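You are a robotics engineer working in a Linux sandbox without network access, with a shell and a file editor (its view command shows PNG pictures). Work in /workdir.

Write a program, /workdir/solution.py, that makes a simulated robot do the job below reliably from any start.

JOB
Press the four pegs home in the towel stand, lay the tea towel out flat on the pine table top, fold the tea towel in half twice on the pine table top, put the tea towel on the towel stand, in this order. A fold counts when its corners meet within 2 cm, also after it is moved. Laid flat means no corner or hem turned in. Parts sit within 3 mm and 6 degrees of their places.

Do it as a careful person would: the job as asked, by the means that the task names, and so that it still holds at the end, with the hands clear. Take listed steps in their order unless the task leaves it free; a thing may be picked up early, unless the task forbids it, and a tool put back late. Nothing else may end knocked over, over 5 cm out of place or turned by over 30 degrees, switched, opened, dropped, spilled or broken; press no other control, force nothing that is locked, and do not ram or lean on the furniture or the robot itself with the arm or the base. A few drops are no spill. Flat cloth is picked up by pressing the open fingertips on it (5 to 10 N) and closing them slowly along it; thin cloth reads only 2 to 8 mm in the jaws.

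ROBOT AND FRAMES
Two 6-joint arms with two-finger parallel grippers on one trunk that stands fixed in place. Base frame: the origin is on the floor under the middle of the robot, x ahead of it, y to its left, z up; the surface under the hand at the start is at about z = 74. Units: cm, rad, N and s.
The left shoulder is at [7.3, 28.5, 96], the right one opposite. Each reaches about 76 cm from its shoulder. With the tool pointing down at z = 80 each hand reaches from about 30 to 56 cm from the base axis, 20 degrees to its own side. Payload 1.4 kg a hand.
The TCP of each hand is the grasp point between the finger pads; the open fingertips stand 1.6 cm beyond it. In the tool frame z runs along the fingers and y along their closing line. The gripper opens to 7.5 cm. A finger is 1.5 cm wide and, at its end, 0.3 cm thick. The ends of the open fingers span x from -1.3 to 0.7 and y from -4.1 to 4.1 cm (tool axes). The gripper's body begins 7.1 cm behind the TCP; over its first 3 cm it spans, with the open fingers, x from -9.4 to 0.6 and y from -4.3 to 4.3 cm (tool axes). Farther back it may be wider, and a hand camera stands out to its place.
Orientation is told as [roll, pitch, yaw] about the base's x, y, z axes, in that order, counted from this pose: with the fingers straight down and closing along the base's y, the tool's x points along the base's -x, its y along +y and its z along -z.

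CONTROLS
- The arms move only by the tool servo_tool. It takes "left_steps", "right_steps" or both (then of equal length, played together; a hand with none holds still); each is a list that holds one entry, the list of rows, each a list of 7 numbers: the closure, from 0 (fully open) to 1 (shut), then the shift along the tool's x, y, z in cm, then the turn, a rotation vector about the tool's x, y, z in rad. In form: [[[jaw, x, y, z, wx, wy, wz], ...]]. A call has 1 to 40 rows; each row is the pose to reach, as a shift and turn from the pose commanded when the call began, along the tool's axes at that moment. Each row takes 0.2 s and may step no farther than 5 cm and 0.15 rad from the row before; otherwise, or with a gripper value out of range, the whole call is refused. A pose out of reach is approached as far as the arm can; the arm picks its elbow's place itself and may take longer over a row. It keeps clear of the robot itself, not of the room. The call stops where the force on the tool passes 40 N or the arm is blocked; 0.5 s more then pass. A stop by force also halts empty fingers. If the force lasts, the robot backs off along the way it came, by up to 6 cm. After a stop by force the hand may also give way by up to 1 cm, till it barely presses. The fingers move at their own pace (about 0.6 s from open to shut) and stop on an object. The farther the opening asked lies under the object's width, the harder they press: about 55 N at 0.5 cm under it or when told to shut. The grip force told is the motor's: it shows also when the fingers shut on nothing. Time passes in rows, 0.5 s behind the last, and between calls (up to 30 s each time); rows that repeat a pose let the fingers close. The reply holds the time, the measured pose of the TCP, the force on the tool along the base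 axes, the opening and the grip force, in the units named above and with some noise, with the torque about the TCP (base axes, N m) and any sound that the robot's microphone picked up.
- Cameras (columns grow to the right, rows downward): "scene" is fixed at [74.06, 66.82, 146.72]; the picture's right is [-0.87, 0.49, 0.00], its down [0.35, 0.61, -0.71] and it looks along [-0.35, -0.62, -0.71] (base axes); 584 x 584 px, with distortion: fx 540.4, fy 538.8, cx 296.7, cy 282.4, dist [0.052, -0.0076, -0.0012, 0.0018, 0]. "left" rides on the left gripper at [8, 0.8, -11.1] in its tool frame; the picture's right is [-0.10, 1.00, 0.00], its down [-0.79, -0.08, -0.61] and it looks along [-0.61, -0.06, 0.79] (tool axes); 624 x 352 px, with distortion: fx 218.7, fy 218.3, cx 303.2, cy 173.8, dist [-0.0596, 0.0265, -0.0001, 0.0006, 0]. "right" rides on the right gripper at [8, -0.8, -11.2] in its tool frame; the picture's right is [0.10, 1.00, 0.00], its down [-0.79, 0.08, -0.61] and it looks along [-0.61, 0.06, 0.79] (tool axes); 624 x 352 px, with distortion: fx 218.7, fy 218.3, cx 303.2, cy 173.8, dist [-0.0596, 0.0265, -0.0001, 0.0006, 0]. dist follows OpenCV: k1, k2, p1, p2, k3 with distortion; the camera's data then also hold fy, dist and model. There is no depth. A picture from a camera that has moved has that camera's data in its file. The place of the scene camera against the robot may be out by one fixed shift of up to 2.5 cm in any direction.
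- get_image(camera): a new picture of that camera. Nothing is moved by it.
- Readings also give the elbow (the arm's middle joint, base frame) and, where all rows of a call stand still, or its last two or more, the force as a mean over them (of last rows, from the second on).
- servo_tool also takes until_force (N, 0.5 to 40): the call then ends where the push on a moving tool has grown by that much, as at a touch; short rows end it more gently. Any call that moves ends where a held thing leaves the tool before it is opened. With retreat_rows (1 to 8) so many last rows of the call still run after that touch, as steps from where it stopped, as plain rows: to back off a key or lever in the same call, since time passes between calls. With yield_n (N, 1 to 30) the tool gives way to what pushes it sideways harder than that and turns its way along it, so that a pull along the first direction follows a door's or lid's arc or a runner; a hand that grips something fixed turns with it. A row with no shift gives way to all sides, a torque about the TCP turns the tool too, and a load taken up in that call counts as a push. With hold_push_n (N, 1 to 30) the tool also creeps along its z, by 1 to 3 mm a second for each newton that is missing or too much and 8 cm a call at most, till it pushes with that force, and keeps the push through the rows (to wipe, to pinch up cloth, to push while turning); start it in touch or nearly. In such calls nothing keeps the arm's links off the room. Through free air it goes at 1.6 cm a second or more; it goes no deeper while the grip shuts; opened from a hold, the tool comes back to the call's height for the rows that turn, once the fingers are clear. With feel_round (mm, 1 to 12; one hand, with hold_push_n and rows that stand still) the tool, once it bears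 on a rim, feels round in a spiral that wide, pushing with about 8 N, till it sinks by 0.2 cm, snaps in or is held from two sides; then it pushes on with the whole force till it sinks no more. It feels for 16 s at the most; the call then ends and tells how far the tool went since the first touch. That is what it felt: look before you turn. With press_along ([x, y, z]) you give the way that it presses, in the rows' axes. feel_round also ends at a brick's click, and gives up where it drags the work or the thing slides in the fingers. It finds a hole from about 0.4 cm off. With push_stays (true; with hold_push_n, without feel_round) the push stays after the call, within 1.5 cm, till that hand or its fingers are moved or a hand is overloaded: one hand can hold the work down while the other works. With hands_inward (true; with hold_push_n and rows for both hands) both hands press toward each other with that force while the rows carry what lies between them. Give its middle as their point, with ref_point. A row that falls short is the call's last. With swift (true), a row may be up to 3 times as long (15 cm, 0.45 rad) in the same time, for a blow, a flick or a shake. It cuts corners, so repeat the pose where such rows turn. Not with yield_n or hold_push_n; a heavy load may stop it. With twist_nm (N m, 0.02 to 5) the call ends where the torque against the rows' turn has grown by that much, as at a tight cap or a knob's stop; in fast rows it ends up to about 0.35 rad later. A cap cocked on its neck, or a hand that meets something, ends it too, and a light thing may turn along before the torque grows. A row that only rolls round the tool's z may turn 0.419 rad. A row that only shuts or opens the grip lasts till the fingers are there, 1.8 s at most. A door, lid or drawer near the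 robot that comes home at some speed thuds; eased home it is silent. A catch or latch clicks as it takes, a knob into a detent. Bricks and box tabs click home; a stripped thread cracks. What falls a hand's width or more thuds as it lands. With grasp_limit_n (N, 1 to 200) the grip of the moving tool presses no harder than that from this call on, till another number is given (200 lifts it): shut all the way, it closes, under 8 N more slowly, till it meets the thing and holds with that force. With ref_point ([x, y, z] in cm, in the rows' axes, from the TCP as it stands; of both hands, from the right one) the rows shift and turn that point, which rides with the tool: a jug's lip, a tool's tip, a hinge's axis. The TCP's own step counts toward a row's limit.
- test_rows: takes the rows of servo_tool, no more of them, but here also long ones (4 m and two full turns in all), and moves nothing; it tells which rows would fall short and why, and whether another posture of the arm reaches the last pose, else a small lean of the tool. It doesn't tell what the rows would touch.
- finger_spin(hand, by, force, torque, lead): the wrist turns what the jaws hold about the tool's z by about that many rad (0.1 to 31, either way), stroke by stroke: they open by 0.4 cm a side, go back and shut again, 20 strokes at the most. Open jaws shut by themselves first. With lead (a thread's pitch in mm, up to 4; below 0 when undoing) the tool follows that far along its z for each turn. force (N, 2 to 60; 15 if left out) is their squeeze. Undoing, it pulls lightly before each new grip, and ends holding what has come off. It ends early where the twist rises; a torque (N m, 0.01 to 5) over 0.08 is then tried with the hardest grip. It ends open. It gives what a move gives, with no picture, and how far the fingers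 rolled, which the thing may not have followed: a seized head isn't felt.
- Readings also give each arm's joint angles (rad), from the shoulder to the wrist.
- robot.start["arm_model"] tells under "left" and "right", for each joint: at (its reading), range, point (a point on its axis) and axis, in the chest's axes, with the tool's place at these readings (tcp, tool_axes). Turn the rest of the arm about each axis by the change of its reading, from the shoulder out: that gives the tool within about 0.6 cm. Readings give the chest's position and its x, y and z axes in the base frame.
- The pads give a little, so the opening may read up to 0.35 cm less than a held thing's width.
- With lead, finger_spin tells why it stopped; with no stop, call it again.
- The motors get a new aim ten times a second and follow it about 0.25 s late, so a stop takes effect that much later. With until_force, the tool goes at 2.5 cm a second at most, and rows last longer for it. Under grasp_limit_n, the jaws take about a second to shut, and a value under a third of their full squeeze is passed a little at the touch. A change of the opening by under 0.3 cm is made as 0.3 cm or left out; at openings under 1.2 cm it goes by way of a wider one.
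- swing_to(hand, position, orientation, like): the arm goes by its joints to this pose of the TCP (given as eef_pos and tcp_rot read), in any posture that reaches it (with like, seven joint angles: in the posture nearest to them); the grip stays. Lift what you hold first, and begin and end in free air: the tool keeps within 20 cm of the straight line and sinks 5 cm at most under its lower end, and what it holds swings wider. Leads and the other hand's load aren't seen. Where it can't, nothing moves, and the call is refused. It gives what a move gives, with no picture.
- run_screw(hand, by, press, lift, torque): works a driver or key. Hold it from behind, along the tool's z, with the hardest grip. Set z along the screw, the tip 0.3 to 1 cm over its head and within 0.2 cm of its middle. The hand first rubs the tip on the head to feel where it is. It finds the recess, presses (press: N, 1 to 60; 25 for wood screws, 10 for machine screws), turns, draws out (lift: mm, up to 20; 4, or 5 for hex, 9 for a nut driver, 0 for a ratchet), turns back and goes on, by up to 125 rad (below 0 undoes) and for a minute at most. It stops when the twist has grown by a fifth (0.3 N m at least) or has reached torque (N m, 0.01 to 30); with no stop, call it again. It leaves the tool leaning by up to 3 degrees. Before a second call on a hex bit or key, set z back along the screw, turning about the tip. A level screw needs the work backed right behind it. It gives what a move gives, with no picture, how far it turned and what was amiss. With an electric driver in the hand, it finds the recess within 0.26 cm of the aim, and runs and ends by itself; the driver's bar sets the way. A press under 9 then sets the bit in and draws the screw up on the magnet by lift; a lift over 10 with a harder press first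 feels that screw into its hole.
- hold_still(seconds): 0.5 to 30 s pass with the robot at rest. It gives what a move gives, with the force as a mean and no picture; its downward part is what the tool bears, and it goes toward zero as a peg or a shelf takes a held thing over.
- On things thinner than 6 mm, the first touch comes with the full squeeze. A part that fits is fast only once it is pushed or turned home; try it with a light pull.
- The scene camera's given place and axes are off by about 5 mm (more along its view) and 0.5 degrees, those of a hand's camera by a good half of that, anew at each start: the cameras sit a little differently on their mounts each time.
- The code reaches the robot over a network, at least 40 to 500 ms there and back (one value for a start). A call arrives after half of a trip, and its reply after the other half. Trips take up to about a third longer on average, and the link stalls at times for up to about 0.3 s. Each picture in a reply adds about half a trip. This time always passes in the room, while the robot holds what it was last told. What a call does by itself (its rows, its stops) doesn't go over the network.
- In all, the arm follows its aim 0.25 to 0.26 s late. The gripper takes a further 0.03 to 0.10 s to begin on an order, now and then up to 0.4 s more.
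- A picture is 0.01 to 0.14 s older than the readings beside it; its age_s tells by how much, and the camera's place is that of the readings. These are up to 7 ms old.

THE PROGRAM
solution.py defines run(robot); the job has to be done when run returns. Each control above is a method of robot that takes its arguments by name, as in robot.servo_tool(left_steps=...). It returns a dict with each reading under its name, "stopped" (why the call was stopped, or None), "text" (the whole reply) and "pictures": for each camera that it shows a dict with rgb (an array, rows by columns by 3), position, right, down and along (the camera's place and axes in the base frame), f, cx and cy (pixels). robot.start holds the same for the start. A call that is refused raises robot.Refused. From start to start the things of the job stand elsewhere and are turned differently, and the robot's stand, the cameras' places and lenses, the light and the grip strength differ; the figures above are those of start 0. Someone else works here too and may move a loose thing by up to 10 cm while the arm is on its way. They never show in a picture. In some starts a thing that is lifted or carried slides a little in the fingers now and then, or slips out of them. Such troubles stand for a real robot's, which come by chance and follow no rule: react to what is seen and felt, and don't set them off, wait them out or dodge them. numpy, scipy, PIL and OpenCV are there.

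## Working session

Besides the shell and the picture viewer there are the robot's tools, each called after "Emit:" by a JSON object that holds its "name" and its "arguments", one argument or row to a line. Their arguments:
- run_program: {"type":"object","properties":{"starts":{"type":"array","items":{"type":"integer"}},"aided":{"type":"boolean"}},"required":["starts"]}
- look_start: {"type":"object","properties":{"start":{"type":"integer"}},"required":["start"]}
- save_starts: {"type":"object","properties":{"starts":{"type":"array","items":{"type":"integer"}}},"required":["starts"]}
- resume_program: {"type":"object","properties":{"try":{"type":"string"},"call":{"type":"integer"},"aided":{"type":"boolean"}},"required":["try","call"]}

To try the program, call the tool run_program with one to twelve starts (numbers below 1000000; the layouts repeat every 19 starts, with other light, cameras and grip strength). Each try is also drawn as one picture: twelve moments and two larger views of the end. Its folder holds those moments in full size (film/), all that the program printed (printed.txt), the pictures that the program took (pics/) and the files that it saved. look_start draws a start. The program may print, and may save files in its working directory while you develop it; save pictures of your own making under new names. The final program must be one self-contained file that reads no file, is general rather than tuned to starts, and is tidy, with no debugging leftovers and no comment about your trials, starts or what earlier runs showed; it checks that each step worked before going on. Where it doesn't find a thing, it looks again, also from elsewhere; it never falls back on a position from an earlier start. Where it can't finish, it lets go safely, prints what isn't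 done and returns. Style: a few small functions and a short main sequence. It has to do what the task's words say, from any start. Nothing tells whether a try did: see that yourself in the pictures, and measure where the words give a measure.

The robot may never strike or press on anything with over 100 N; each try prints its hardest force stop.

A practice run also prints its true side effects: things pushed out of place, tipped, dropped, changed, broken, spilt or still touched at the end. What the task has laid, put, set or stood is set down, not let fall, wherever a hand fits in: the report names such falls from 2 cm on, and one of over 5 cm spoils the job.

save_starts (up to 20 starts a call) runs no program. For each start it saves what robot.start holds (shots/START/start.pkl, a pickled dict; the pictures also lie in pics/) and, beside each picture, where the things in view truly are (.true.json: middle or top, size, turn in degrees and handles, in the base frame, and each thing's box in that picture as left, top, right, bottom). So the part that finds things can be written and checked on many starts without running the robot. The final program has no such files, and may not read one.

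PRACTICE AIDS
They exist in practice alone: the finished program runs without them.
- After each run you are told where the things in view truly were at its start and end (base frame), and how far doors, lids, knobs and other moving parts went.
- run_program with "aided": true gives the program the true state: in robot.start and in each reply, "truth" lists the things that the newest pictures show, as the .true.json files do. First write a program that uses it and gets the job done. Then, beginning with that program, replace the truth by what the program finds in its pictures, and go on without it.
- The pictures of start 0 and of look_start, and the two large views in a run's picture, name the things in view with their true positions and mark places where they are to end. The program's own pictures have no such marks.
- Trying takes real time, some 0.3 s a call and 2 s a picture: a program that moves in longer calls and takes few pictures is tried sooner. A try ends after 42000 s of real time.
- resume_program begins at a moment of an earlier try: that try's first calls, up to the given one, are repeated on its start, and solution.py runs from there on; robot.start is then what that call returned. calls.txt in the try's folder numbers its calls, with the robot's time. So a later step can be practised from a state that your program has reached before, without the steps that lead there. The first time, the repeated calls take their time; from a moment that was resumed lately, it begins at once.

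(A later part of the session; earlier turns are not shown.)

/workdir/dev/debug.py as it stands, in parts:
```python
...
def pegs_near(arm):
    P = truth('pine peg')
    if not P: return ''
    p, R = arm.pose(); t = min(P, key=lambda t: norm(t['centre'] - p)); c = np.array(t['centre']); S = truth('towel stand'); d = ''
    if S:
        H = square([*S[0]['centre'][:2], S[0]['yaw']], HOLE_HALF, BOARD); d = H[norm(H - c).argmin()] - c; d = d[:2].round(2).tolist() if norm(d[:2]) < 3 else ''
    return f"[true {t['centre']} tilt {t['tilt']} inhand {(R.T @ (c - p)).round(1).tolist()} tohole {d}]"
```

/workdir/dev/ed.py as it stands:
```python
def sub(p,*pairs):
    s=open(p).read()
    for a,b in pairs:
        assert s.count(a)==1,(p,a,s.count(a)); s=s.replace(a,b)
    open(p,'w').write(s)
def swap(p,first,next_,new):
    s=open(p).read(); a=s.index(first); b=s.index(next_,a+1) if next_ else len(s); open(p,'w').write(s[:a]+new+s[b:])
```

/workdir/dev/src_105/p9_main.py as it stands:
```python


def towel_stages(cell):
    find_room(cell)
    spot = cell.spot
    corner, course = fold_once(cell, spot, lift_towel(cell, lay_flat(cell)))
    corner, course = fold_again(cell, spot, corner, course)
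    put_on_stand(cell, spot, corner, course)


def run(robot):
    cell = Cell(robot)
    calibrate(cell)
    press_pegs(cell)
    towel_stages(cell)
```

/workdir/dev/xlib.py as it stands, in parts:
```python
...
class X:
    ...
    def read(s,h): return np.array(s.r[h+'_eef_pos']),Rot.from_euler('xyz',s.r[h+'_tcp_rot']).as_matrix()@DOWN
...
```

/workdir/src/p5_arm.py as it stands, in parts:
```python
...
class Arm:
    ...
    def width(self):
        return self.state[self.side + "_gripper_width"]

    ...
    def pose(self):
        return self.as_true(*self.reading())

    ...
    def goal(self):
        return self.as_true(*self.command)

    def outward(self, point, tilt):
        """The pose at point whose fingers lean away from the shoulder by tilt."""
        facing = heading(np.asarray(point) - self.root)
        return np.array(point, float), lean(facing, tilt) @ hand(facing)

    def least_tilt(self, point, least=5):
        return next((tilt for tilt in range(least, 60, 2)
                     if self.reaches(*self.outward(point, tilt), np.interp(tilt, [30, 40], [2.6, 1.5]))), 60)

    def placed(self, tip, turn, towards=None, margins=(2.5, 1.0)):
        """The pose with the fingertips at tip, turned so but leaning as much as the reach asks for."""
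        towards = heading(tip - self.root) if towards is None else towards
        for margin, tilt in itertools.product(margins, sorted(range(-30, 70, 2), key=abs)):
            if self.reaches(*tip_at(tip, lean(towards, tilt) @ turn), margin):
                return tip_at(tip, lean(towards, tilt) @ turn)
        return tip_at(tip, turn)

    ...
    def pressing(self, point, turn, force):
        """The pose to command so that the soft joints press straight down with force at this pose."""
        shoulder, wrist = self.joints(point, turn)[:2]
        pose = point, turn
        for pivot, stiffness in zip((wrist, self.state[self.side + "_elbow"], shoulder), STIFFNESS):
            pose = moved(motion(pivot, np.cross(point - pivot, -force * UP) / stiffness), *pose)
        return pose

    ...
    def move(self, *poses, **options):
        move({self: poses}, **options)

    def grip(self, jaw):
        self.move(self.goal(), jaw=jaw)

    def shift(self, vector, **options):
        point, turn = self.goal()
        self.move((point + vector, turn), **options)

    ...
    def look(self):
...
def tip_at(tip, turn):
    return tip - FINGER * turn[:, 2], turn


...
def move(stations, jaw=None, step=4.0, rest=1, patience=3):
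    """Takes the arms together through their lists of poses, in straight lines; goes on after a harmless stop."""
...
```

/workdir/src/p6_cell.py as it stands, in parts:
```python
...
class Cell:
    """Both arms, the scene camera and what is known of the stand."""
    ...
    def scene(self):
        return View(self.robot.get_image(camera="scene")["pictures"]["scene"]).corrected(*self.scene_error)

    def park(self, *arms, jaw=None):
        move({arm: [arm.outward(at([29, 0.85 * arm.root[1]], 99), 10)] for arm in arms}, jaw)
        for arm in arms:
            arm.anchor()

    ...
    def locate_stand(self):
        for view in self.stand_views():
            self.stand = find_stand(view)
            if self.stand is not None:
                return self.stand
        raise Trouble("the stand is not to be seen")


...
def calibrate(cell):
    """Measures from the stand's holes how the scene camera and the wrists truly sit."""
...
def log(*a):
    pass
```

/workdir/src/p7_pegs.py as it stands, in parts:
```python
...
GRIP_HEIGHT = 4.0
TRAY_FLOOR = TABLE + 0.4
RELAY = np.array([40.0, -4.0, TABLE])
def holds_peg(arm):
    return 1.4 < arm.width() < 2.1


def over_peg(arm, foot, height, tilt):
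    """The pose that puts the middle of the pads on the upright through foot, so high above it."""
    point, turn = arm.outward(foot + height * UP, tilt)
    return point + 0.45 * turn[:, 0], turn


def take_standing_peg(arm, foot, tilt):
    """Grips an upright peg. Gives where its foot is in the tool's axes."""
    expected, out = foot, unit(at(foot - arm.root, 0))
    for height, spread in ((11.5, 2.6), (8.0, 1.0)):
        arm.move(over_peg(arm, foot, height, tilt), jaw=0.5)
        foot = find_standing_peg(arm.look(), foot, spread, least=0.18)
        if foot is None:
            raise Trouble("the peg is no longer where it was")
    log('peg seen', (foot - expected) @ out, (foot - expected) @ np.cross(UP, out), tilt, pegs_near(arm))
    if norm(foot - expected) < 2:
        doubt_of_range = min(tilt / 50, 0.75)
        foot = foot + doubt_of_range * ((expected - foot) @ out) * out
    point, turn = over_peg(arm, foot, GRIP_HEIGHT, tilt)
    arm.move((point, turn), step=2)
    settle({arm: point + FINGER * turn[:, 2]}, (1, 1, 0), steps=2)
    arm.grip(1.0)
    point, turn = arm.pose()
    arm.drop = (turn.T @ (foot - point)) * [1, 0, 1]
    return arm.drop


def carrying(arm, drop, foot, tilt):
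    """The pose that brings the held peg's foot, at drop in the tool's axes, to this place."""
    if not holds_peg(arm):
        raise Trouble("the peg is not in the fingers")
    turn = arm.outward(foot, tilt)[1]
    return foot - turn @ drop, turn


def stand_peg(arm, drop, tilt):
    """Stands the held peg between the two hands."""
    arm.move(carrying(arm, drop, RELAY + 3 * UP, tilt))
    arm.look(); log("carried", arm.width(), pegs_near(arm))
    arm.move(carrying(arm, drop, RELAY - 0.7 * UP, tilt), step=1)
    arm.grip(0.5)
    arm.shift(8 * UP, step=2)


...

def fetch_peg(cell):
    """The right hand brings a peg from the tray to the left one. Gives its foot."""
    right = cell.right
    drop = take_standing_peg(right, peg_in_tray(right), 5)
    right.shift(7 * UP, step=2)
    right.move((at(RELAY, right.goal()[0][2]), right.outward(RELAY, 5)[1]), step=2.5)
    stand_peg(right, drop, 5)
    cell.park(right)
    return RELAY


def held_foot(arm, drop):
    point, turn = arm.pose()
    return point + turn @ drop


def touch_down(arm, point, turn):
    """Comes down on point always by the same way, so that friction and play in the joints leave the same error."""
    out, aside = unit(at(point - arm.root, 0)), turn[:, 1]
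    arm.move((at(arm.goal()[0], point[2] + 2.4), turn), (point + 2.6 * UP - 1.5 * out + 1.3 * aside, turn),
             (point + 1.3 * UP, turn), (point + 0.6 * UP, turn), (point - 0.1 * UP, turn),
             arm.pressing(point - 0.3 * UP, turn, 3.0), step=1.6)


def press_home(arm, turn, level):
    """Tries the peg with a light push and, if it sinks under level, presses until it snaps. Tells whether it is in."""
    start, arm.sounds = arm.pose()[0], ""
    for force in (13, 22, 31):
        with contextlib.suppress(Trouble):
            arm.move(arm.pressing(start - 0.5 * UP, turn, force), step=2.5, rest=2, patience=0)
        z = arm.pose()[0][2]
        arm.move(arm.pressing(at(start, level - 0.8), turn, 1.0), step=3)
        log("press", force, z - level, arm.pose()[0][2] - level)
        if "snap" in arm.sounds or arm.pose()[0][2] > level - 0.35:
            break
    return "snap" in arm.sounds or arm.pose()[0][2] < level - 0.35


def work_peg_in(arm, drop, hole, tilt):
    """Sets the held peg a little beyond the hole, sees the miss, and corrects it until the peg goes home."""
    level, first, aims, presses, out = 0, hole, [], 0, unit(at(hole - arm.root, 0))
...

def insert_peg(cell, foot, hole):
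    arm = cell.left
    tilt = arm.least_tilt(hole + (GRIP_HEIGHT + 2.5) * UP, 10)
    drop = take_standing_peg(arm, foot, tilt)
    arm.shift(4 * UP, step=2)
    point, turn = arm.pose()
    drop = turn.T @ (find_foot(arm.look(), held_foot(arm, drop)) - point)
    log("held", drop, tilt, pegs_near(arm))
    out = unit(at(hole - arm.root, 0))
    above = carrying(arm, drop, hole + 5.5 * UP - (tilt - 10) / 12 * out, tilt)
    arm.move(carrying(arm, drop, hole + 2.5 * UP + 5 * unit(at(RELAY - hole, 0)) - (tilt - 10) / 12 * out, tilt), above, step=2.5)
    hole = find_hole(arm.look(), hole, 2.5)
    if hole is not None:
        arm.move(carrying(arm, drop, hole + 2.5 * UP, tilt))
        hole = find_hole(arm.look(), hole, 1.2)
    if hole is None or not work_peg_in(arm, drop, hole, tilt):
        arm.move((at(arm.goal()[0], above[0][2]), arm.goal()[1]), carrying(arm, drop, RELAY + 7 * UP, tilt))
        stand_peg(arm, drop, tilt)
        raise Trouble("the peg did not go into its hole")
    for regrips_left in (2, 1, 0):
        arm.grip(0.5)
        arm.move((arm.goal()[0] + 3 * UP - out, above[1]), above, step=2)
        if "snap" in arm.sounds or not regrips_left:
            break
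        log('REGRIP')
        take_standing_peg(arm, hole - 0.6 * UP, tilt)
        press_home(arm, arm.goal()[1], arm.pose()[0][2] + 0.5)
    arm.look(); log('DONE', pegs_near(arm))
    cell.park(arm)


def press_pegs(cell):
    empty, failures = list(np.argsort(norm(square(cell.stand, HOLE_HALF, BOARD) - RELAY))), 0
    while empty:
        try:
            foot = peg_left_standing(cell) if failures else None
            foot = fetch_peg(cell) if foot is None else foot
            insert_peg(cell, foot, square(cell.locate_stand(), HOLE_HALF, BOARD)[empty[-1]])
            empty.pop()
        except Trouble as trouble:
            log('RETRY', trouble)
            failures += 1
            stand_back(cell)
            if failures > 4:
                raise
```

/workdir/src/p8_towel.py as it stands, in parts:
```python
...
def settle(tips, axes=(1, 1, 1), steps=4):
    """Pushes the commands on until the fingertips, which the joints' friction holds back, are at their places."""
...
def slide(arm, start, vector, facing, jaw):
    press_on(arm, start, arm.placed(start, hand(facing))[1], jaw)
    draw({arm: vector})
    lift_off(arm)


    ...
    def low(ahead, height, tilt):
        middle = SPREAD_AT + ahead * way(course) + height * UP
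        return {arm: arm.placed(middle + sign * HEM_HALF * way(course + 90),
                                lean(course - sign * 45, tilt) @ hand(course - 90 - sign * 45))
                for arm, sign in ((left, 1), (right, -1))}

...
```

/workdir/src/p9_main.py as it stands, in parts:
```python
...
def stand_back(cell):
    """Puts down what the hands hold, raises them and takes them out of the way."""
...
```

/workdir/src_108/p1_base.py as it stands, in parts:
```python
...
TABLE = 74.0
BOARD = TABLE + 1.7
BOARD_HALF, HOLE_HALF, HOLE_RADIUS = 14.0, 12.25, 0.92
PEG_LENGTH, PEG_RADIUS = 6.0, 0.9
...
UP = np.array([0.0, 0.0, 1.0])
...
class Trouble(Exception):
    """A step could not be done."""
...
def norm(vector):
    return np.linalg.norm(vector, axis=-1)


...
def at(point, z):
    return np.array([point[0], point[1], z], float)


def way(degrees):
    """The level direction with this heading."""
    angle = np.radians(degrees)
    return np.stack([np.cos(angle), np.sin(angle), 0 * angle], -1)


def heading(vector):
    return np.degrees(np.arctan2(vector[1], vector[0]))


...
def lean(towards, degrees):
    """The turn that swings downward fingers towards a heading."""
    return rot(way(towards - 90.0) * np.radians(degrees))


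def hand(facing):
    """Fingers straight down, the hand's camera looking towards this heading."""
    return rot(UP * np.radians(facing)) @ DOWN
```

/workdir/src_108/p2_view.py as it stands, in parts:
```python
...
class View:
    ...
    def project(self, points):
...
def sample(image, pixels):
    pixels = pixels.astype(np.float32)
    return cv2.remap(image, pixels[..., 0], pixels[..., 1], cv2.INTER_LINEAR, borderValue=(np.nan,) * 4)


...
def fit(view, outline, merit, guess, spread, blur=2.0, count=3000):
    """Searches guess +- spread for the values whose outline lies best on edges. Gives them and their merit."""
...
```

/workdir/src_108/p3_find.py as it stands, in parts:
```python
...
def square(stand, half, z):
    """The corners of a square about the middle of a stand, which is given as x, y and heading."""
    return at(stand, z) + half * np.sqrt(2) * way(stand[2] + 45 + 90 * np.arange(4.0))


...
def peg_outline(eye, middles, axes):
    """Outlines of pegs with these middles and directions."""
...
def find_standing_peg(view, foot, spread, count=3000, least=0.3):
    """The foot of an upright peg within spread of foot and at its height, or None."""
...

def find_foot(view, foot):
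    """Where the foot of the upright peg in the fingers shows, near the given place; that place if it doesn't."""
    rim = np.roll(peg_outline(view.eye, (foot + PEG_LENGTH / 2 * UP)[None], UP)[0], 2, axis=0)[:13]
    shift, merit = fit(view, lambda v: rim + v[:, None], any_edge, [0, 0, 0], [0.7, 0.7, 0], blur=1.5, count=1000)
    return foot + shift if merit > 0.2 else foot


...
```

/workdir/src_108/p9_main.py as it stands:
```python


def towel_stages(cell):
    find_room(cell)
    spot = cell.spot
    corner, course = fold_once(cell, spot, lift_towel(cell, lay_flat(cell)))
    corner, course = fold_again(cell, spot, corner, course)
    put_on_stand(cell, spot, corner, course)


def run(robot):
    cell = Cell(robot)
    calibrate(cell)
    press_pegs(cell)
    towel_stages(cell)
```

View /workdir/view/a.png

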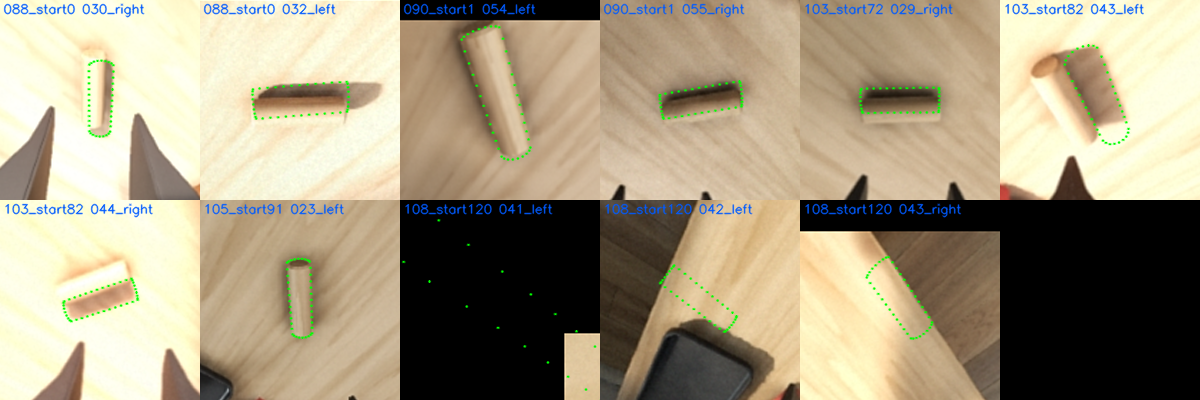

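```bash
cd /workdir; cat > /tmp/e3.py <<'EOF'
exec(open('dev/ed.py').read())
sub('src/p3_find.py',('''def find_foot(view, foot):''','''def find_changes(view, before, count):
    """The places on the table near the robot where a view differs most from an earlier one of the same camera."""
    grid = np.stack(np.meshgrid(np.arange(30.5, 66, 0.4), np.arange(-44, 56, 0.4), [TABLE + 1]), -1)[:, :, 0]
    change = np.nan_to_num(sample(np.log((view.rgb + 30) / (before.rgb + 30)), view.project(grid)))
    change = cv2.GaussianBlur(norm(cv2.GaussianBlur(change - np.median(change, (0, 1)), (0, 0), 1)), (0, 0), 3)
    for _ in range(count):
        place = grid.reshape(-1, 3)[change.argmax()]
        change[norm(grid - place) < 6] = 0
        yield place


def find_fallen_peg(views, place):
    """The middle and direction of a peg that stands or lies near place, if two views agree on it; else None."""
    def sighted(height, direction):
        found, spread, merits = [*at(place, place[2] + height), 0], [4.5, 4.5, 0, 90], []
        for view in views:
            found, merit = fit(view, lambda v: peg_outline(view.eye, v[:, :3], direction(v[:, 3])), peg_edge,
                               found, spread, count=15000)
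            spread, merits = [1.2, 1.2, 0, 8], merits + [merit]
        log('  hypothesis', height, found, np.array(merits))
        return min(merits), found[:3], direction(found[3])

    merit, *peg = max(sighted(PEG_LENGTH / 2, lambda _: UP), sighted(PEG_RADIUS, way), key=lambda found: found[0])
    return peg if merit > 0.27 else None


def find_foot(view, foot):'''))
sub('src/p7_pegs.py',
('def take_standing_peg(arm, foot, tilt):','def take_standing_peg(arm, foot, tilt, trust=0.75):'),
('''    """Grips an upright peg. Gives where its foot is in the tool's axes."""''','''    """Grips an upright peg, trusting the range given more or less than the range seen.

    Gives where its foot is in the tool's axes."""'''),
('''    if norm(foot - expected) < 2:
        doubt_of_range = min(tilt / 50, 0.75)
        foot = foot + doubt_of_range * ((expected - foot) @ out) * out
''','''    if norm(foot - expected) < 2.8:
        foot = foot + trust * ((expected - foot) @ out) * out
'''),
('''        if "snap" in arm.sounds or not regrips_left:
            break
''','''        if "snap" in arm.sounds:
            break
        if not regrips_left:
            print("A peg is pressed into its hole but was not heard to snap home.")
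            break
'''),
('def insert_peg(cell, foot, hole):','def insert_peg(cell, hole):'),
('drop = take_standing_peg(arm, foot, tilt)\n    arm.shift(4','drop = take_standing_peg(arm, RELAY, tilt)\n    arm.shift(4'),
)
swap('src/p7_pegs.py','def stand_peg','def held_foot','''def stand_peg(arm, drop, turn):
    """Stands the held peg, which is upright with the tool turned so, between the two hands."""
    if not holds_peg(arm):
        raise Trouble("the peg is not in the fingers")
    arm.move((RELAY + 3 * UP - turn @ drop, turn), step=2.5)
    arm.move((RELAY - 0.7 * UP - turn @ drop, turn), step=1)
    arm.grip(0.5)
    arm.shift(8 * UP, step=2)


def peg_in_tray(arm):
    for place in ([41, -24], [41, -35], [45, -29], [42, -15]):
        arm.move(arm.outward(at(place, 92), -4), jaw=0.5)
        foot = find_standing_peg(arm.look(), at(place, TRAY_FLOOR), np.array([7.5, 10]), count=12000, least=0.62)
        if foot is not None:
            return foot
    raise Trouble("no peg is to be seen")


def fetch_peg(arm, foot):
    """Brings an upright peg to the place between the hands."""
    tilt = arm.least_tilt(foot + (GRIP_HEIGHT + 3) * UP)
    drop = take_standing_peg(arm, foot, tilt, trust=0)
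    arm.shift(7 * UP, step=2)
    turn = arm.outward(RELAY, tilt)[1]
    arm.move((at(RELAY, arm.goal()[0][2]), turn), step=2.5)
    stand_peg(arm, drop, turn)


def stand_up(arm, middle, along):
    """Takes a lying peg near one end with leaning fingers, and leans them the other way to stand it up."""
    facing = heading(along if along @ (middle - arm.root) > 0 else -along)
    turn, tip = lean(facing, 38) @ hand(facing), middle - 0.75 * way(facing) - 0.45 * UP
    arm.move(tip_at(tip + 9 * UP, turn), tip_at(tip + 1.5 * UP, turn), jaw=0.2, step=2.5)
    settle({arm: tip}, (1, 1, 0))
    arm.move(arm.pressing(at(arm.goal()[0], tip_at(tip, turn)[0][2] - 0.2), turn, 3), step=1)
    arm.grip(1.0)
    point, turn = arm.pose()
    drop = (turn.T @ (middle + (PEG_LENGTH / 2 - 0.4) * way(facing) - point)) * [1, 0, 1]
    arm.shift(6 * UP, step=2)
    log('lifted', arm.width(), drop, pegs_near(arm))
    facing = heading(RELAY - arm.root) + 90 * np.sign(arm.root[1])
    arm.move((arm.goal()[0], lean(facing, 0) @ hand(facing)), step=2.5)
    stand_peg(arm, drop, lean(facing, -52) @ hand(facing))


def recover_peg(cell, before):
    """Looks where the scene has changed for a peg that got away, and stands it between the hands."""
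    view, holes = cell.scene(), square(cell.locate_stand(), HOLE_HALF, BOARD)
    for place in find_changes(view, before, 4):
        arm = cell.left if place[1] > -9 else cell.right
        on_stand = cv2.pointPolygonTest(np.float32(holes[:, :2]), tuple(place[:2]), True) > HOLE_HALF - BOARD_HALF
        place, views = at(view.slide(place, BOARD + 1), BOARD) if on_stand else at(place, TABLE), []
        facing = heading(place - arm.root)
        for aside in (7, -7):
            arm.move(arm.placed(place + 10 * UP + aside * way(facing + 90) - 2 * way(facing), hand(facing)), jaw=0.0)
            views.append(arm.look())
        peg = find_fallen_peg(views, place)
        log('change', place, peg, pegs_near(arm))
        if peg is not None:
            middle, along = peg
            if along[2] == 0:
                stand_up(arm, middle, along)
            elif norm(at(middle, TABLE) - RELAY) > 2:
                fetch_peg(arm, at(middle, place[2]))
        cell.park(arm)
        if peg is not None:
            return True
    return False


''')
swap('src/p7_pegs.py','def press_pegs',None,'''def press_pegs(cell):
    """The right hand brings each peg from the tray to the left one, which fills the farthest hole first."""
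    for index in np.argsort(-norm(square(cell.stand, HOLE_HALF, BOARD) - RELAY)):
        before = cell.scene()
        for attempt in range(5):
            try:
                if not (attempt and recover_peg(cell, before)):
                    fetch_peg(cell.right, peg_in_tray(cell.right))
                    cell.park(cell.right)
                insert_peg(cell, square(cell.locate_stand(), HOLE_HALF, BOARD)[index])
                break
            except Trouble as trouble:
                log('RETRY', trouble)
                stand_back(cell)
        else:
            raise Trouble("a peg could not be brought into its hole")
''')
sub('src/p7_pegs.py',('''        arm.move((at(arm.goal()[0], above[0][2]), arm.goal()[1]), carrying(arm, drop, RELAY + 7 * UP, tilt))
        stand_peg(arm, drop, tilt)
''','''        low = carrying(arm, drop, RELAY + 7 * UP, tilt)
        arm.move((at(arm.goal()[0], above[0][2]), arm.goal()[1]), low)
        stand_peg(arm, drop, low[1])
'''),('''    arm.drop = (turn.T @ (foot - point)) * [1, 0, 1]
    return arm.drop
''','''    return (turn.T @ (foot - point)) * [1, 0, 1]
'''))
EOF
grep -n "drop" src/p9_main.py; grep -c "peg seen" runs/108*/log.txt | head -3; grep -h "carried" runs/108_start12[12]/log.txt | head -5
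```

```text
30:                stand_peg(arm, arm.drop, 5 if arm is cell.right else 20)
runs/108_start119/log.txt:8
runs/108_start120/log.txt:12
runs/108_start121/log.txt:8
  49.9 c35 p10 carried 1.66 [true [40.0, -4.0, 79.9] tilt 1 inhand [-0.5, 0.1, 1.2] tohole ]
 122.0 c88 p23 carried 1.64 [true [40.2, -3.9, 80.0] tilt 0 inhand [-0.5, 0.1, 1.3] tohole ]
 192.0 c141 p36 carried 1.67 [true [40.1, -4.0, 80.0] tilt 1 inhand [-0.2, 0.0, 1.3] tohole ]
 267.2 c197 p50 carried 1.64 [true [40.0, -4.1, 79.9] tilt 1 inhand [-0.4, -0.0, 1.5] tohole ]
  54.5 c34 p10 carried 1.65 [true [39.7, -4.4, 80.2] tilt 0 inhand [0.2, -0.1, 1.2] tohole ]
```

```bash
cd /workdir; cat >> /tmp/e3.py <<'EOF'
sub('src/p7_pegs.py',
('''def stand_peg(arm, drop, turn):
    """Stands the held peg, which is upright with the tool turned so, between the two hands."""
    if not holds_peg(arm):
        raise Trouble("the peg is not in the fingers")
''','''def stand_peg(arm):
    """Stands the held peg between the two hands."""
    check_peg(arm)
    drop, turn = arm.peg
'''),
('''    if not holds_peg(arm):
        raise Trouble("the peg is not in the fingers")
    turn = arm.outward(foot, tilt)[1]
''','''    check_peg(arm)
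    turn = arm.outward(foot, tilt)[1]
'''),
('''def over_peg(''','''def check_peg(arm):
    if not holds_peg(arm):
        raise Trouble("the peg is not in the fingers")


def over_peg('''),
('''    return (turn.T @ (foot - point)) * [1, 0, 1]
''','''    arm.peg = (turn.T @ (foot - point)) * [1, 0, 1], arm.outward(RELAY, tilt)[1]
'''),
('''    """Grips an upright peg, trusting the range given more or less than the range seen.

    Gives where its foot is in the tool's axes."""''','''    """Grips an upright peg, with so much trust in the range given against the range seen."""'''),
('def insert_peg(cell, hole):','def insert_peg(cell, foot, hole):'),
('''    drop = take_standing_peg(arm, RELAY, tilt)
    arm.shift(4''','''    take_standing_peg(arm, foot, tilt)
    arm.shift(4'''),
('find_foot(arm.look(), held_foot(arm, drop))','find_foot(arm.look(), held_foot(arm, arm.peg[0]))'),
('''        low = carrying(arm, drop, RELAY + 7 * UP, tilt)
        arm.move((at(arm.goal()[0], above[0][2]), arm.goal()[1]), low)
        stand_peg(arm, drop, low[1])
''','''        arm.move((at(arm.goal()[0], above[0][2]), arm.goal()[1]), carrying(arm, drop, RELAY + 7 * UP, tilt))
        stand_peg(arm)
'''),
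)
swap('src/p7_pegs.py','def fetch_peg','def held_foot','''def fetch_peg(cell):
    """The right hand brings a peg from the tray to the left one. Gives its foot."""
    arm = cell.right
    take_standing_peg(arm, peg_in_tray(arm), 5, trust=0)
    arm.shift(7 * UP, step=2)
    arm.move((at(RELAY, arm.goal()[0][2]), arm.peg[1]), step=2.5)
    stand_peg(arm)
    cell.park(arm)
    return RELAY


def stand_up(arm, middle, along):
    """Takes a lying peg near one end with leaning fingers, and leans them the other way to stand it up."""
    facing = heading(along if along @ (middle - arm.root) > 0 else -along)
    turn, tip = lean(facing, 38) @ hand(facing), middle - 0.75 * way(facing) - 0.45 * UP
    arm.move(tip_at(tip + 9 * UP, turn), tip_at(tip + 1.5 * UP, turn), jaw=0.2, step=2.5)
    settle({arm: tip}, (1, 1, 0))
    arm.move(arm.pressing(at(arm.goal()[0], tip_at(tip, turn)[0][2] - 0.2), turn, 3), step=1)
    arm.grip(1.0)
    (point, turn), sideways = arm.pose(), heading(RELAY - arm.root) + 90 * np.sign(arm.root[1])
    foot = middle + (PEG_LENGTH / 2 - 0.4) * way(facing)
    arm.peg = (turn.T @ (foot - point)) * [1, 0, 1], lean(sideways, -52) @ hand(sideways)
    arm.move((point + 8 * UP, turn), (RELAY + 9 * UP, hand(heading(RELAY - arm.root))), step=2.5)
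    log('lifted', arm.width(), arm.peg[0], pegs_near(arm))
    stand_peg(arm)


def recover_peg(cell, before, hole):
    """Looks for a peg that got away where the scene has changed, and stands it up. Gives its foot, or None."""
    view, holes = cell.scene(), square(cell.locate_stand(), HOLE_HALF, BOARD)
    for place in find_changes(view, before, 4):
        arm, views = cell.left if place[1] > -10 else cell.right, []
        on_stand = cv2.pointPolygonTest(np.float32(holes[:, :2]), tuple(place[:2]), True) > HOLE_HALF - BOARD_HALF
        place, facing = at(place, BOARD if on_stand else TABLE), heading(place - arm.root)
        for aside in (7, -7):
            arm.move(arm.placed(place + 10 * UP + aside * way(facing + 90) - 2 * way(facing), hand(facing)), jaw=0.0)
            views.append(arm.look())
        standing, lying = find_stray_peg(views, place)
        log('change', place, standing, lying, pegs_near(arm))
        if lying is not None:
            stand_up(arm, *lying)
        cell.park(arm)
        if lying is not None:
            return RELAY
        if standing is not None and arm is cell.left and norm(np.delete(holes, hole, 0) - standing).min() > 3:
            return standing
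    return None


''')
swap('src/p7_pegs.py','def press_pegs',None,'''def press_pegs(cell):
    """The right hand brings each peg from the tray to the left one, which fills the farthest hole first."""
    for hole in np.argsort(-norm(square(cell.stand, HOLE_HALF, BOARD) - RELAY)):
        before = cell.scene()
        for attempt in range(5):
            try:
                foot = recover_peg(cell, before, hole) if attempt else None
                foot = fetch_peg(cell) if foot is None else foot
                insert_peg(cell, foot, square(cell.locate_stand(), HOLE_HALF, BOARD)[hole])
                break
            except Trouble as trouble:
                log('RETRY', trouble)
                stand_back(cell)
        else:
            raise Trouble("a peg could not be brought into its hole")
''')
swap('src/p3_find.py','def find_fallen_peg','def find_foot','''def find_stray_peg(views, place):
    """A peg near place that two views agree on: the foot of a standing one, the middle and way of a lying one."""
    def sighted(height, direction):
        found, spread, merits = [*(place + height * UP), 0], [4.5, 4.5, 0, 90], []
        for view in views:
            found, merit = fit(view, lambda v: peg_outline(view.eye, v[:, :3], direction(v[:, 3])), peg_edge,
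                               found, spread, count=15000)
            spread, merits = [1.2, 1.2, 0, 8], merits + [merit]
        log('  hypothesis', height, found, np.array(merits))
        return min(merits), found[:3], direction(found[3])

    standing, lying = sighted(PEG_LENGTH / 2, lambda _: UP), sighted(PEG_RADIUS, way)
    return (at(standing[1], place[2]) if standing[0] > max(lying[0], 0.27) else None,
            lying[1:] if lying[0] > max(standing[0], 0.27) else None)


''')
sub('src/p3_find.py',("        change[norm(grid - place) < 6] = 0\n","        log('  changed', place, change.max())\n        change[norm(grid - place) < 6] = 0\n"))
sub('src/p9_main.py',('stand_peg(arm, arm.drop, 5 if arm is cell.right else 20)','stand_peg(arm)'))
EOF
python3 /tmp/e3.py; cat > dev/pr.py <<'EOF'


# ---- stray peg experiment: lay each peg down somewhere before its first insertion
_insert = insert_peg; DONE = set(); RNG = np.random.default_rng(int(time.time()))
def insert_peg(cell, foot, hole):
    key = tuple((hole / 8).round()); arm = cell.left
    if len(DONE) < 4 and not any(norm(hole - h) < 5 for h in map(np.array, DONE)):
        DONE.add(tuple(hole)); k = len(DONE)
        take_standing_peg(arm, foot, 25); arm.shift(5 * UP, step=2)
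        place = [RELAY + [3, 10, 0], RELAY + [0, -2, 0], at(cell.stand, BOARD) + [-4, -4, 0], RELAY + [-3, 5, 0]][k - 1]
        f = heading(place - arm.root) + RNG.uniform(-70, 70)
        arm.move(arm.placed(place + 6 * UP, lean(f, -20) @ hand(f)), arm.placed(place + 3.6 * UP, lean(f, -20) @ hand(f)), step=2)
        arm.grip(0.3); arm.robot.hold_still(seconds=2); arm.shift(8 * UP); arm.look(); log('DROPPED', pegs_near(arm))
        raise Trouble('test drop')
    _insert(cell, foot, hole)
def experiment(robot):
    cell = Cell(robot); calibrate(cell); press_pegs(cell)
EOF
./build.sh dev/spy.py dev/pr.py
```

```text
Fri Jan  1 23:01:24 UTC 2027
```

Emit:
{"name": "run_program", "arguments": {
  "starts": [0,1,82],
  "aided": true
}}

```text
start 0: the program ran to its end; ended at 228 s after 164 calls; force stops 0; side effects: ts peg0 is still touched; picture: runs/109_start0/film.png
truly, at the start (base frame, cm): towel stand middle [47.8, 27.0, 74.8], turned -93.0 degrees; pine peg middle [35.9, -19.9, 77.4], turned -88.0 degrees; pine peg middle [36.2, -25.0, 77.4], turned -88.0 degrees; pine peg middle [36.4, -30.2, 77.4], turned -88.0 degrees; pine peg middle [36.6, -35.4, 77.4], turned -88.0 degrees; tea towel middle [58.4, -30.1, 75.2], its own corners [[44.1, -16.2, 74.1], [46.0, -40.5, 74.1], [71.2, -42.8, 74.1], [70.9, -19.5, 74.1]], 48% lying open; pine table top top [69.5, 40.0, 74.0], turned -90.0 degrees; towel stand top [47.8, 27.0, 75.7], turned -93.0 degrees; peg tray middle [36.3, -27.6, 74.6], turned -88.0 degrees
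truly, at the end (base frame, cm): towel stand middle [47.8, 27.0, 74.8], turned -93.0 degrees; pine peg middle [39.1, -2.9, 83.0], turned -154.0 degrees; pine peg middle [36.2, -25.0, 77.4], turned -88.0 degrees; pine peg middle [36.4, -30.2, 77.4], turned -88.0 degrees; pine peg middle [36.6, -35.4, 77.4], turned -88.0 degrees; tea towel middle [58.4, -30.1, 75.2], its own corners [[44.1, -16.2, 74.1], [46.0, -40.5, 74.1], [71.2, -42.8, 74.1], [70.9, -19.5, 74.1]], 48% lying open; pine table top top [69.5, 40.0, 74.0], turned -90.0 degrees; towel stand top [47.8, 27.0, 75.7], turned -93.0 degrees; peg tray middle [36.3, -27.6, 74.6], turned -88.0 degrees
<run_path>.Trouble: a peg could not be brought into its hole
real s 237

start 1: the program ran to its end; ended at 259 s after 163 calls; force stops 3, the hardest at 40 N; side effects: ts peg3 on the floor; picture: runs/109_start1/film.png
truly, at the start (base frame, cm): towel stand middle [51.6, 34.0, 74.8], turned -111.0 degrees; pine peg middle [37.6, -23.8, 77.4], turned -94.0 degrees; pine peg middle [37.2, -29.0, 77.4], turned -94.0 degrees; pine peg middle [36.9, -34.2, 77.4], turned -94.0 degrees; pine peg middle [36.5, -39.4, 77.4], turned -94.0 degrees; tea towel middle [58.4, -30.1, 75.2], its own corners [[44.1, -16.2, 74.1], [46.0, -40.5, 74.1], [71.2, -42.8, 74.1], [70.9, -19.5, 74.1]], 48% lying open; pine table top top [69.5, 40.0, 74.0], turned -90.0 degrees; towel stand top [51.6, 34.0, 75.7], turned -111.0 degrees; peg tray middle [37.1, -31.6, 74.6], turned -94.0 degrees
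truly, at the end (base frame, cm): towel stand middle [51.6, 34.0, 74.8], turned -111.0 degrees; pine peg middle [44.0, 4.2, 74.9], turned 36.0 degrees; pine peg middle [46.4, -8.7, 75.3], turned -60.0 degrees; pine peg middle [47.7, -10.5, 75.3], turned -53.0 degrees; pine peg middle [33.5, -71.0, 0.9], turned 163.0 degrees; tea towel middle [58.4, -30.1, 75.2], its own corners [[44.1, -16.2, 74.1], [46.0, -40.5, 74.1], [71.2, -42.8, 74.1], [70.9, -19.5, 74.1]], 48% lying open; pine table top top [69.5, 40.0, 74.0], turned -90.0 degrees; towel stand top [51.6, 34.0, 75.7], turned -111.0 degrees; peg tray middle [39.7, -12.4, 74.6], turned -143.0 degrees
<run_path>.Trouble: a peg could not be brought into its hole
real s 252

start 82: the program ran to its end; ended at 269 s after 184 calls; force stops 0; side effects: ts peg1 on the floor; picture: runs/109_start82/film.png
truly, at the start (base frame, cm): towel stand middle [50.0, 33.9, 74.8], turned -97.0 degrees; pine peg middle [35.8, -19.5, 77.4], turned -89.0 degrees; pine peg middle [35.9, -24.7, 77.4], turned -89.0 degrees; pine peg middle [36.0, -29.9, 77.4], turned -89.0 degrees; pine peg middle [36.0, -35.1, 77.4], turned -89.0 degrees; tea towel middle [58.4, -30.1, 75.2], its own corners [[44.1, -16.2, 74.1], [46.0, -40.5, 74.1], [71.2, -42.8, 74.1], [70.9, -19.5, 74.1]], 48% lying open; pine table top top [69.5, 40.0, 74.0], turned -90.0 degrees; towel stand top [50.0, 33.9, 75.7], turned -97.0 degrees; peg tray middle [35.9, -27.3, 74.6], turned -89.0 degrees
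truly, at the end (base frame, cm): towel stand middle [50.0, 33.9, 74.8], turned -97.0 degrees; pine peg middle [50.1, 17.8, 74.9], turned -105.0 degrees; pine peg middle [51.2, 4.6, 75.3], turned -48.0 degrees; pine peg middle [52.5, 2.9, 75.3], turned -54.0 degrees; tea towel middle [58.4, -30.1, 75.2], its own corners [[44.1, -16.2, 74.1], [46.0, -40.5, 74.1], [71.2, -42.8, 74.1], [70.9, -19.5, 74.1]], 48% lying open; pine table top top [69.5, 40.0, 74.0], turned -90.0 degrees; towel stand top [50.0, 33.9, 75.7], turned -97.0 degrees; peg tray middle [44.4, 0.9, 74.6], turned -144.0 degrees
<run_path>.Trouble: a peg could not be brought into its hole
real s 273
```

```bash
cd /workdir; for s in 0 1 82; do echo == $s; sed -n '3,40p' runs/109_start$s/log.txt | cut -c1-200; done
```

```text
== 0
  42.1 c28 p10 peg seen 0.68 0.31 5 [true [35.9, -19.9, 77.4] tilt 0 inhand [-0.0, 0.2, 5.0] tohole ]
  66.0 c44 p13 peg seen 1.11 -1.13 25 [true [40.0, -4.4, 77.0] tilt 0 inhand [2.3, 0.6, 4.2] tohole ]
  80.2 c53 p14 DROPPED [true [46.6, 5.5, 74.9] tilt 90 inhand [-4.3, 1.4, 11.6] tohole ]
  80.2 c53 p14 RETRY test drop
  88.9 c61 p16   changed [47.3, 7.2, 75.0] 0.89
  96.9 c67 p18   hypothesis 3.0 [44.82, 6.6, 77.0, -12.3] [0.2800000011920929, 0.30000001192092896]
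  96.9 c67 p18   hypothesis 0.9 [46.51, 5.31, 74.9, -35.48] [0.4699999988079071, 0.27000001072883606]
  96.9 c67 p18 change [47.3, 7.2, 74.0] [44.82, 6.6, 74.0] None [true [46.6, 5.5, 74.9] tilt 90 inhand [-1.4, 5.4, 11.0] tohole ]
 108.0 c75 p21 peg seen 0.36 0.16 28 [true [46.6, 5.5, 74.9] tilt 90 inhand [1.3, -0.2, 7.4] tohole ]
 113.8 c80 p22 held [1.06, -0.01, 3.99] 28 [true [46.6, 5.5, 74.9] tilt 90 inhand [0.7, -0.2, 6.9] tohole ]
 113.8 c80 p22 RETRY the peg is not in the fingers
 123.3 c88 p24   changed [47.3, 7.2, 75.0] 0.89
 131.3 c94 p26   hypothesis 3.0 [44.83, 6.62, 77.0, 29.04] [0.2800000011920929, 0.3199999928474426]
 131.3 c94 p26   hypothesis 0.9 [46.91, 6.17, 74.9, -15.3] [0.4399999976158142, 0.2800000011920929]
 131.3 c94 p26 change [47.3, 7.2, 74.0] [44.83, 6.62, 74.0] None [true [46.6, 5.5, 74.9] tilt 90 inhand [-1.2, 5.4, 11.1] tohole ]
 143.1 c102 p29 peg seen 0.63 -0.49 28 [true [46.6, 5.5, 74.9] tilt 90 inhand [1.5, -0.2, 7.4] tohole ]
 149.3 c107 p30 held [1.28, 0.32, 3.98] 28 [true [46.6, 5.5, 74.9] tilt 90 inhand [0.9, 0.3, 6.9] tohole ]
 149.3 c107 p30 RETRY the peg is not in the fingers
 158.8 c115 p32   changed [47.3, 7.2, 75.0] 0.89
 167.1 c121 p34   hypothesis 3.0 [44.83, 6.55, 77.0, 85.79] [0.27000001072883606, 0.3199999928474426]
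 167.1 c121 p34   hypothesis 0.9 [46.91, 6.1, 74.9, -18.17] [0.49000000953674316, 0.25999999046325684]
 167.1 c121 p34 change [47.3, 7.2, 74.0] [44.83, 6.55, 74.0] None [true [46.6, 5.5, 74.9] tilt 90 inhand [-1.3, 5.3, 11.1] tohole ]
 178.7 c129 p37 peg seen 0.46 -0.33 28 [true [46.6, 5.5, 74.9] tilt 90 inhand [1.3, -0.3, 7.5] tohole ]
 184.9 c134 p38 held [1.29, 0.25, 3.98] 28 [true [46.6, 5.5, 74.9] tilt 90 inhand [0.9, 0.2, 6.9] tohole ]
 184.9 c134 p38 RETRY the peg is not in the fingers
 194.4 c142 p40   changed [47.3, 7.2, 75.0] 0.89
 202.8 c148 p42   hypothesis 3.0 [44.82, 6.53, 77.0, -12.48] [0.27000001072883606, 0.3100000023841858]
 202.8 c148 p42   hypothesis 0.9 [46.86, 6.14, 74.9, -14.22] [0.4300000071525574, 0.2800000011920929]
 202.8 c148 p42 change [47.3, 7.2, 74.0] None (array([46.86,  6.14, 74.9 ]), array([ 0.97, -0.25, -0.  ])) [true [46.6, 5.5, 74.9] tilt 90 inhand [-1.3, 5.3, 11.0] tohole ]
 213.4 c152 p42 lifted 1.61 [-3.29, 0.0, 3.58] [true [46.6, 5.5, 74.9] tilt 90 inhand [1.0, 11.1, 7.8] tohole ]
 214.3 c153 p42   !! left hand out of reach, approached as far as the arm can row 1 (row 1: joint 4 at its end (1 is at the shoulder); short by 0.2 cm and 0.105 rad)
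 215.3 c154 p42   !! left hand out of reach, approached as far as the arm can row 1 (row 1: joint 4 at its end (1 is at the shoulder); short by 0.2 cm and 0.105 rad)
 216.2 c155 p42   !! left hand out of reach, approached as far as the arm can row 1 (row 1: joint 4 at its end (1 is at the shoulder); short by 0.2 cm and 0.105 rad)
 217.1 c156 p42   !! left hand out of reach, approached as far as the arm can row 1 (row 1: joint 4 at its end (1 is at the shoulder); short by 0.2 cm and 0.105 rad)
 217.1 c156 p42 RETRY left hand out of reach, approached as far as the arm can: row 1 (row 1: joint 4 at its end (1 is at the shoulder); short by 0.2 cm and 0.105 rad)
 224.7 c161 p42   !! left hand out of reach, approached as far as the arm can row 5 (row 5: joint 4 at its end (1 is at the shoulder); short by 0.6 cm and 0.14 rad)
 225.7 c162 p42   !! left hand out of reach, approached as far as the arm can row 1 (row 1: joint 4 at its end (1 is at the shoulder); short by 0.4 cm and 0.087 rad)
 226.6 c163 p42   !! left hand out of reach, approached as far as the arm can row 1 (row 1: joint 4 at its end (1 is at the shoulder); short by 0.5 cm and 0.087 rad)
== 1
  43.5 c28 p10 peg seen 0.53 0.32 5 [true [37.6, -23.8, 77.4] tilt 0 inhand [0.5, 0.3, 5.5] tohole ]
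  68.6 c44 p13 peg seen 0.91 -1.06 25 [true [39.6, -4.3, 77.0] tilt 0 inhand [2.7, 0.4, 4.1] tohole ]
  83.2 c53 p14 DROPPED [true [44.0, 4.2, 74.9] tilt 90 inhand [-0.6, -1.4, 12.1] tohole ]
  83.2 c53 p14 RETRY test drop
  92.4 c61 p16   changed [35.7, -21.6, 75.0] 0.64
 100.5 c67 p18   hypothesis 3.0 [34.88, -19.66, 77.0, -82.1] [0.25, 0.20000000298023224]
 100.5 c67 p18   hypothesis 0.9 [31.92, -27.12, 74.9, -91.55] [0.3799999952316284, 0.3499999940395355]
 100.5 c67 p18 change [35.7, -21.6, 74.0] None (array([ 31.92, -27.12,  74.9 ]), array([-0.03, -1.  , -0.  ])) [true [37.2, -29.0, 77.4] tilt 0 inhand [-1.4, -0.4, 8.2] tohole ]
 108.8 c70 p18   !! servo_tool thud, thud None
 112.8 c71 p18 lifted 0.2 [-2.96, 0.0, 3.52] [true [44.0, 4.2, 74.9] tilt 90 inhand [-8.0, 3.9, 8.0] tohole ]
 112.8 c71 p18 RETRY the peg is not in the fingers
 124.0 c80 p20   changed [40.1, -32.4, 75.0] 1.86
 132.3 c86 p22   hypothesis 3.0 [39.61, -29.01, 77.0, -82.0] [0.12999999523162842, 0.15000000596046448]
 132.3 c86 p22   hypothesis 0.9 [41.99, -26.7, 74.9, -80.36] [0.23000000417232513, 0.27000001072883606]
 132.3 c86 p22 change [40.1, -32.4, 74.0] None None [true [47.7, -10.5, 75.3] tilt 90 inhand [-7.7, 29.6, 10.5] tohole ]
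 135.7 c87 p22   changed [39.7, -38.4, 75.0] 1.77
 142.3 c93 p24   hypothesis 3.0 [45.17, -33.8, 77.0, 85.55] [0.25, 0.05999999865889549]
 142.3 c93 p24   hypothesis 0.9 [41.23, -44.1, 74.9, -8.07] [0.25999999046325684, 0.30000001192092896]
 142.3 c93 p24 change [39.7, -38.4, 74.0] None None [true [47.7, -10.5, 75.3] tilt 90 inhand [-2.8, 35.9, 10.3] tohole ]
 146.3 c94 p24   changed [40.5, -26.4, 75.0] 1.74
 152.9 c100 p26   hypothesis 3.0 [36.66, -22.64, 77.0, 86.57] [0.1899999976158142, 0.14000000059604645]
 152.9 c100 p26   hypothesis 0.9 [43.27, -30.45, 74.9, -70.31] [0.2800000011920929, 0.23999999463558197]
 152.9 c100 p26 change [40.5, -26.4, 74.0] None None [true [47.7, -10.5, 75.3] tilt 90 inhand [-10.7, 22.4, 10.4] tohole ]
 156.4 c101 p26   changed [45.3, -4.8, 75.0] 1.65
 163.9 c107 p28   hypothesis 3.0 [43.72, -5.56, 77.0, 4.86] [0.3100000023841858, 0.30000001192092896]
 163.9 c107 p28   hypothesis 0.9 [46.83, -9.44, 74.9, 41.69] [0.4300000071525574, 0.6000000238418579]
 163.9 c107 p28 change [45.3, -4.8, 74.0] None (array([46.83, -9.44, 74.9 ]), array([0.75, 0.67, 0.  ])) [true [46.4, -8.7, 75.3] tilt 90 inhand [-3.2, 5.0, 11.5] tohole ]
 168.2 c108 p28   !! left hand out of reach, approached as far as the arm can row 10 (row 10: the arm can't take that pose from this posture; short by 0.6 cm and 0.105 rad)
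 169.6 c109 p28   !! servo_tool None stopped in row 2 (left hand): the arm was blocked; the commanded pose is now the measured one
 169.6 c109 p28   !! left hand out of reach, approached as far as the arm can row 1 (row 1: the arm can't take that pose from this posture; short by 0.6 cm and 0.105 rad)
 170.7 c110 p28   !! servo_tool None stopped in row 2 (left hand): the force on the tool passed its limit at 40 N (the readings are from after the stop); the commanded pose is now the measured one
 170.7 c110 p28   !! left hand out of reach, approached as far as the arm can row 1 (row 1: the arm can't take that pose from this posture; short by 0.5 cm and 0.087 rad)
 170.7 c110 p28 RETRY stopped in row 2 (left hand): the force on the tool passed its limit at 40 N (the readings are from after the stop); the commanded pose is now the measured one
 177.4 c115 p28   !! servo_tool None stopped in row 4 (left hand): the force on the tool passed its limit at 40 N (the readings are from after the stop); the commanded pose is now the measured one
 177.4 c115 p28   !! left hand out of reach, approached as far as the arm can row 3 (row 3: the arm can't take that pose from this posture; short by 1.0 cm and 0.0 rad)
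 178.7 c116 p28   !! servo_tool None stopped in row 3 (left hand): the force on the tool passed its limit at 40 N (the readings are from after the stop); the commanded pose is now the measured one
 178.7 c116 p28   !! left hand out of reach, approached as far as the arm can row 2 (row 2: the arm can't take that pose from this posture; short by 0.8 cm and 0.0 rad)
 178.7 c118 p30   changed [34.1, 5.2, 75.0] 2.47
== 82
  40.6 c28 p10 peg seen 0.68 0.31 5 [true [35.8, -19.5, 77.4] tilt 0 inhand [-0.0, 0.3, 5.1] tohole ]
  63.9 c44 p13 peg seen 0.81 -0.37 25 [true [40.1, -4.0, 77.0] tilt 0 inhand [2.5, 0.2, 4.6] tohole ]
  77.7 c53 p14 DROPPED [true [46.0, 5.4, 74.9] tilt 90 inhand [-4.1, 1.0, 11.7] tohole ]
  77.7 c53 p14 RETRY test drop
  86.1 c61 p16   changed [38.1, -18.0, 75.0] 0.57
  93.5 c67 p18   hypothesis 3.0 [34.22, -15.44, 77.0, 49.01] [0.4099999964237213, 0.15000000596046448]
  93.5 c67 p18   hypothesis 0.9 [37.39, -23.55, 74.9, 41.78] [0.5600000023841858, 0.5699999928474426]
  93.5 c67 p18 change [38.1, -18.0, 74.0] None (array([ 37.39, -23.55,  74.9 ]), array([0.75, 0.67, 0.  ])) [true [35.9, -24.7, 77.4] tilt 0 inhand [2.5, 1.7, 8.3] tohole ]
 104.0 c71 p18 lifted 1.66 [-2.55, 0.0, 3.22] [true [46.0, 5.4, 74.9] tilt 90 inhand [-10.3, 3.7, 8.4] tohole ]
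 123.6 c83 p21 peg seen 2.05 -0.9 32 [true [41.1, -5.6, 74.9] tilt 90 inhand [3.2, 0.4, 6.2] tohole ]
 129.7 c88 p22 held [2.52, -0.23, 3.2] 32 [true [41.1, -5.6, 74.9] tilt 90 inhand [1.8, 0.4, 6.5] tohole ]
 129.7 c88 p22 RETRY the peg is not in the fingers
 139.3 c96 p24   changed [32.9, -19.2, 75.0] 0.99
 147.0 c102 p26   hypothesis 3.0 [28.16, -22.89, 77.0, 89.03] [0.25, 0.15000000596046448]
 147.0 c102 p26   hypothesis 0.9 [33.88, -21.3, 74.9, 89.32] [0.3799999952316284, 0.38999998569488525]
 147.0 c102 p26 change [32.9, -19.2, 74.0] None (array([ 33.88, -21.3 ,  74.9 ]), array([0.01, 1.  , 0.  ])) [true [37.8, -36.1, 77.4] tilt 0 inhand [-0.2, -10.3, 8.2] tohole ]
 158.8 c106 p26 lifted 0.2 [-2.88, 0.0, 3.44] [true [41.1, -5.6, 74.9] tilt 90 inhand [0.3, -2.1, 7.9] tohole ]
 158.8 c106 p26 RETRY the peg is not in the fingers
 162.1 c108 p26   !! servo_tool thud, thud, thud None
 164.2 c109 p26   !! servo_tool thud None
 169.9 c115 p28   changed [38.9, -33.2, 75.0] 1.82
 177.4 c121 p30   hypothesis 3.0 [44.09, -27.5, 77.0, -19.87] [0.10000000149011612, 0.12999999523162842]
 177.4 c121 p30   hypothesis 0.9 [42.08, -27.66, 74.9, -81.62] [0.20000000298023224, 0.1899999976158142]
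 177.4 c121 p30 change [38.9, -33.2, 74.0] None None [true [43.3, -11.3, 75.3] tilt 90 inhand [-4.0, 29.3, 10.3] tohole ]
 181.0 c122 p30   changed [39.3, -27.2, 75.0] 1.79
 187.2 c128 p32   hypothesis 3.0 [43.77, -22.09, 77.0, -86.83] [0.1599999964237213, 0.12999999523162842]
 187.2 c128 p32   hypothesis 0.9 [43.67, -32.23, 74.9, -58.4] [0.23000000417232513, 0.1899999976158142]
 187.2 c128 p32 change [39.3, -27.2, 74.0] None None [true [43.3, -11.3, 75.3] tilt 90 inhand [-7.1, 22.6, 10.4] tohole ]
 190.5 c129 p32   changed [39.7, -21.2, 75.0] 1.65
 196.8 c135 p34   hypothesis 3.0 [39.58, -16.55, 77.0, -11.86] [0.3100000023841858, 0.3100000023841858]
 196.8 c135 p34   hypothesis 0.9 [37.98, -16.52, 74.9, 38.88] [0.4000000059604645, 0.44999998807907104]
 196.8 c135 p34 change [39.7, -21.2, 74.0] None (array([ 37.98, -16.52,  74.9 ]), array([0.78, 0.63, 0.  ])) [true [43.3, -11.3, 75.3] tilt 90 inhand [-8.2, 15.7, 10.3] tohole ]
 208.2 c140 p34 lifted 0.2 [-2.78, -0.0, 3.42] [true [39.9, -6.9, 75.3] tilt 90 inhand [2.8, -2.1, 8.5] tohole ]
 208.2 c140 p34 RETRY the peg is not in the fingers
 220.6 c149 p36   changed [38.9, -33.2, 75.0] 1.82
 228.1 c155 p38   hypothesis 3.0 [44.24, -27.51, 77.0, -85.61] [0.10000000149011612, 0.12999999523162842]
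 228.1 c155 p38   hypothesis 0.9 [42.1, -27.63, 74.9, -80.67] [0.20000000298023224, 0.1899999976158142]
 228.1 c155 p38 change [38.9, -33.2, 74.0] None None [true [52.5, 2.9, 75.3] tilt 90 inhand [-11.6, 44.5, 10.3] tohole ]
```

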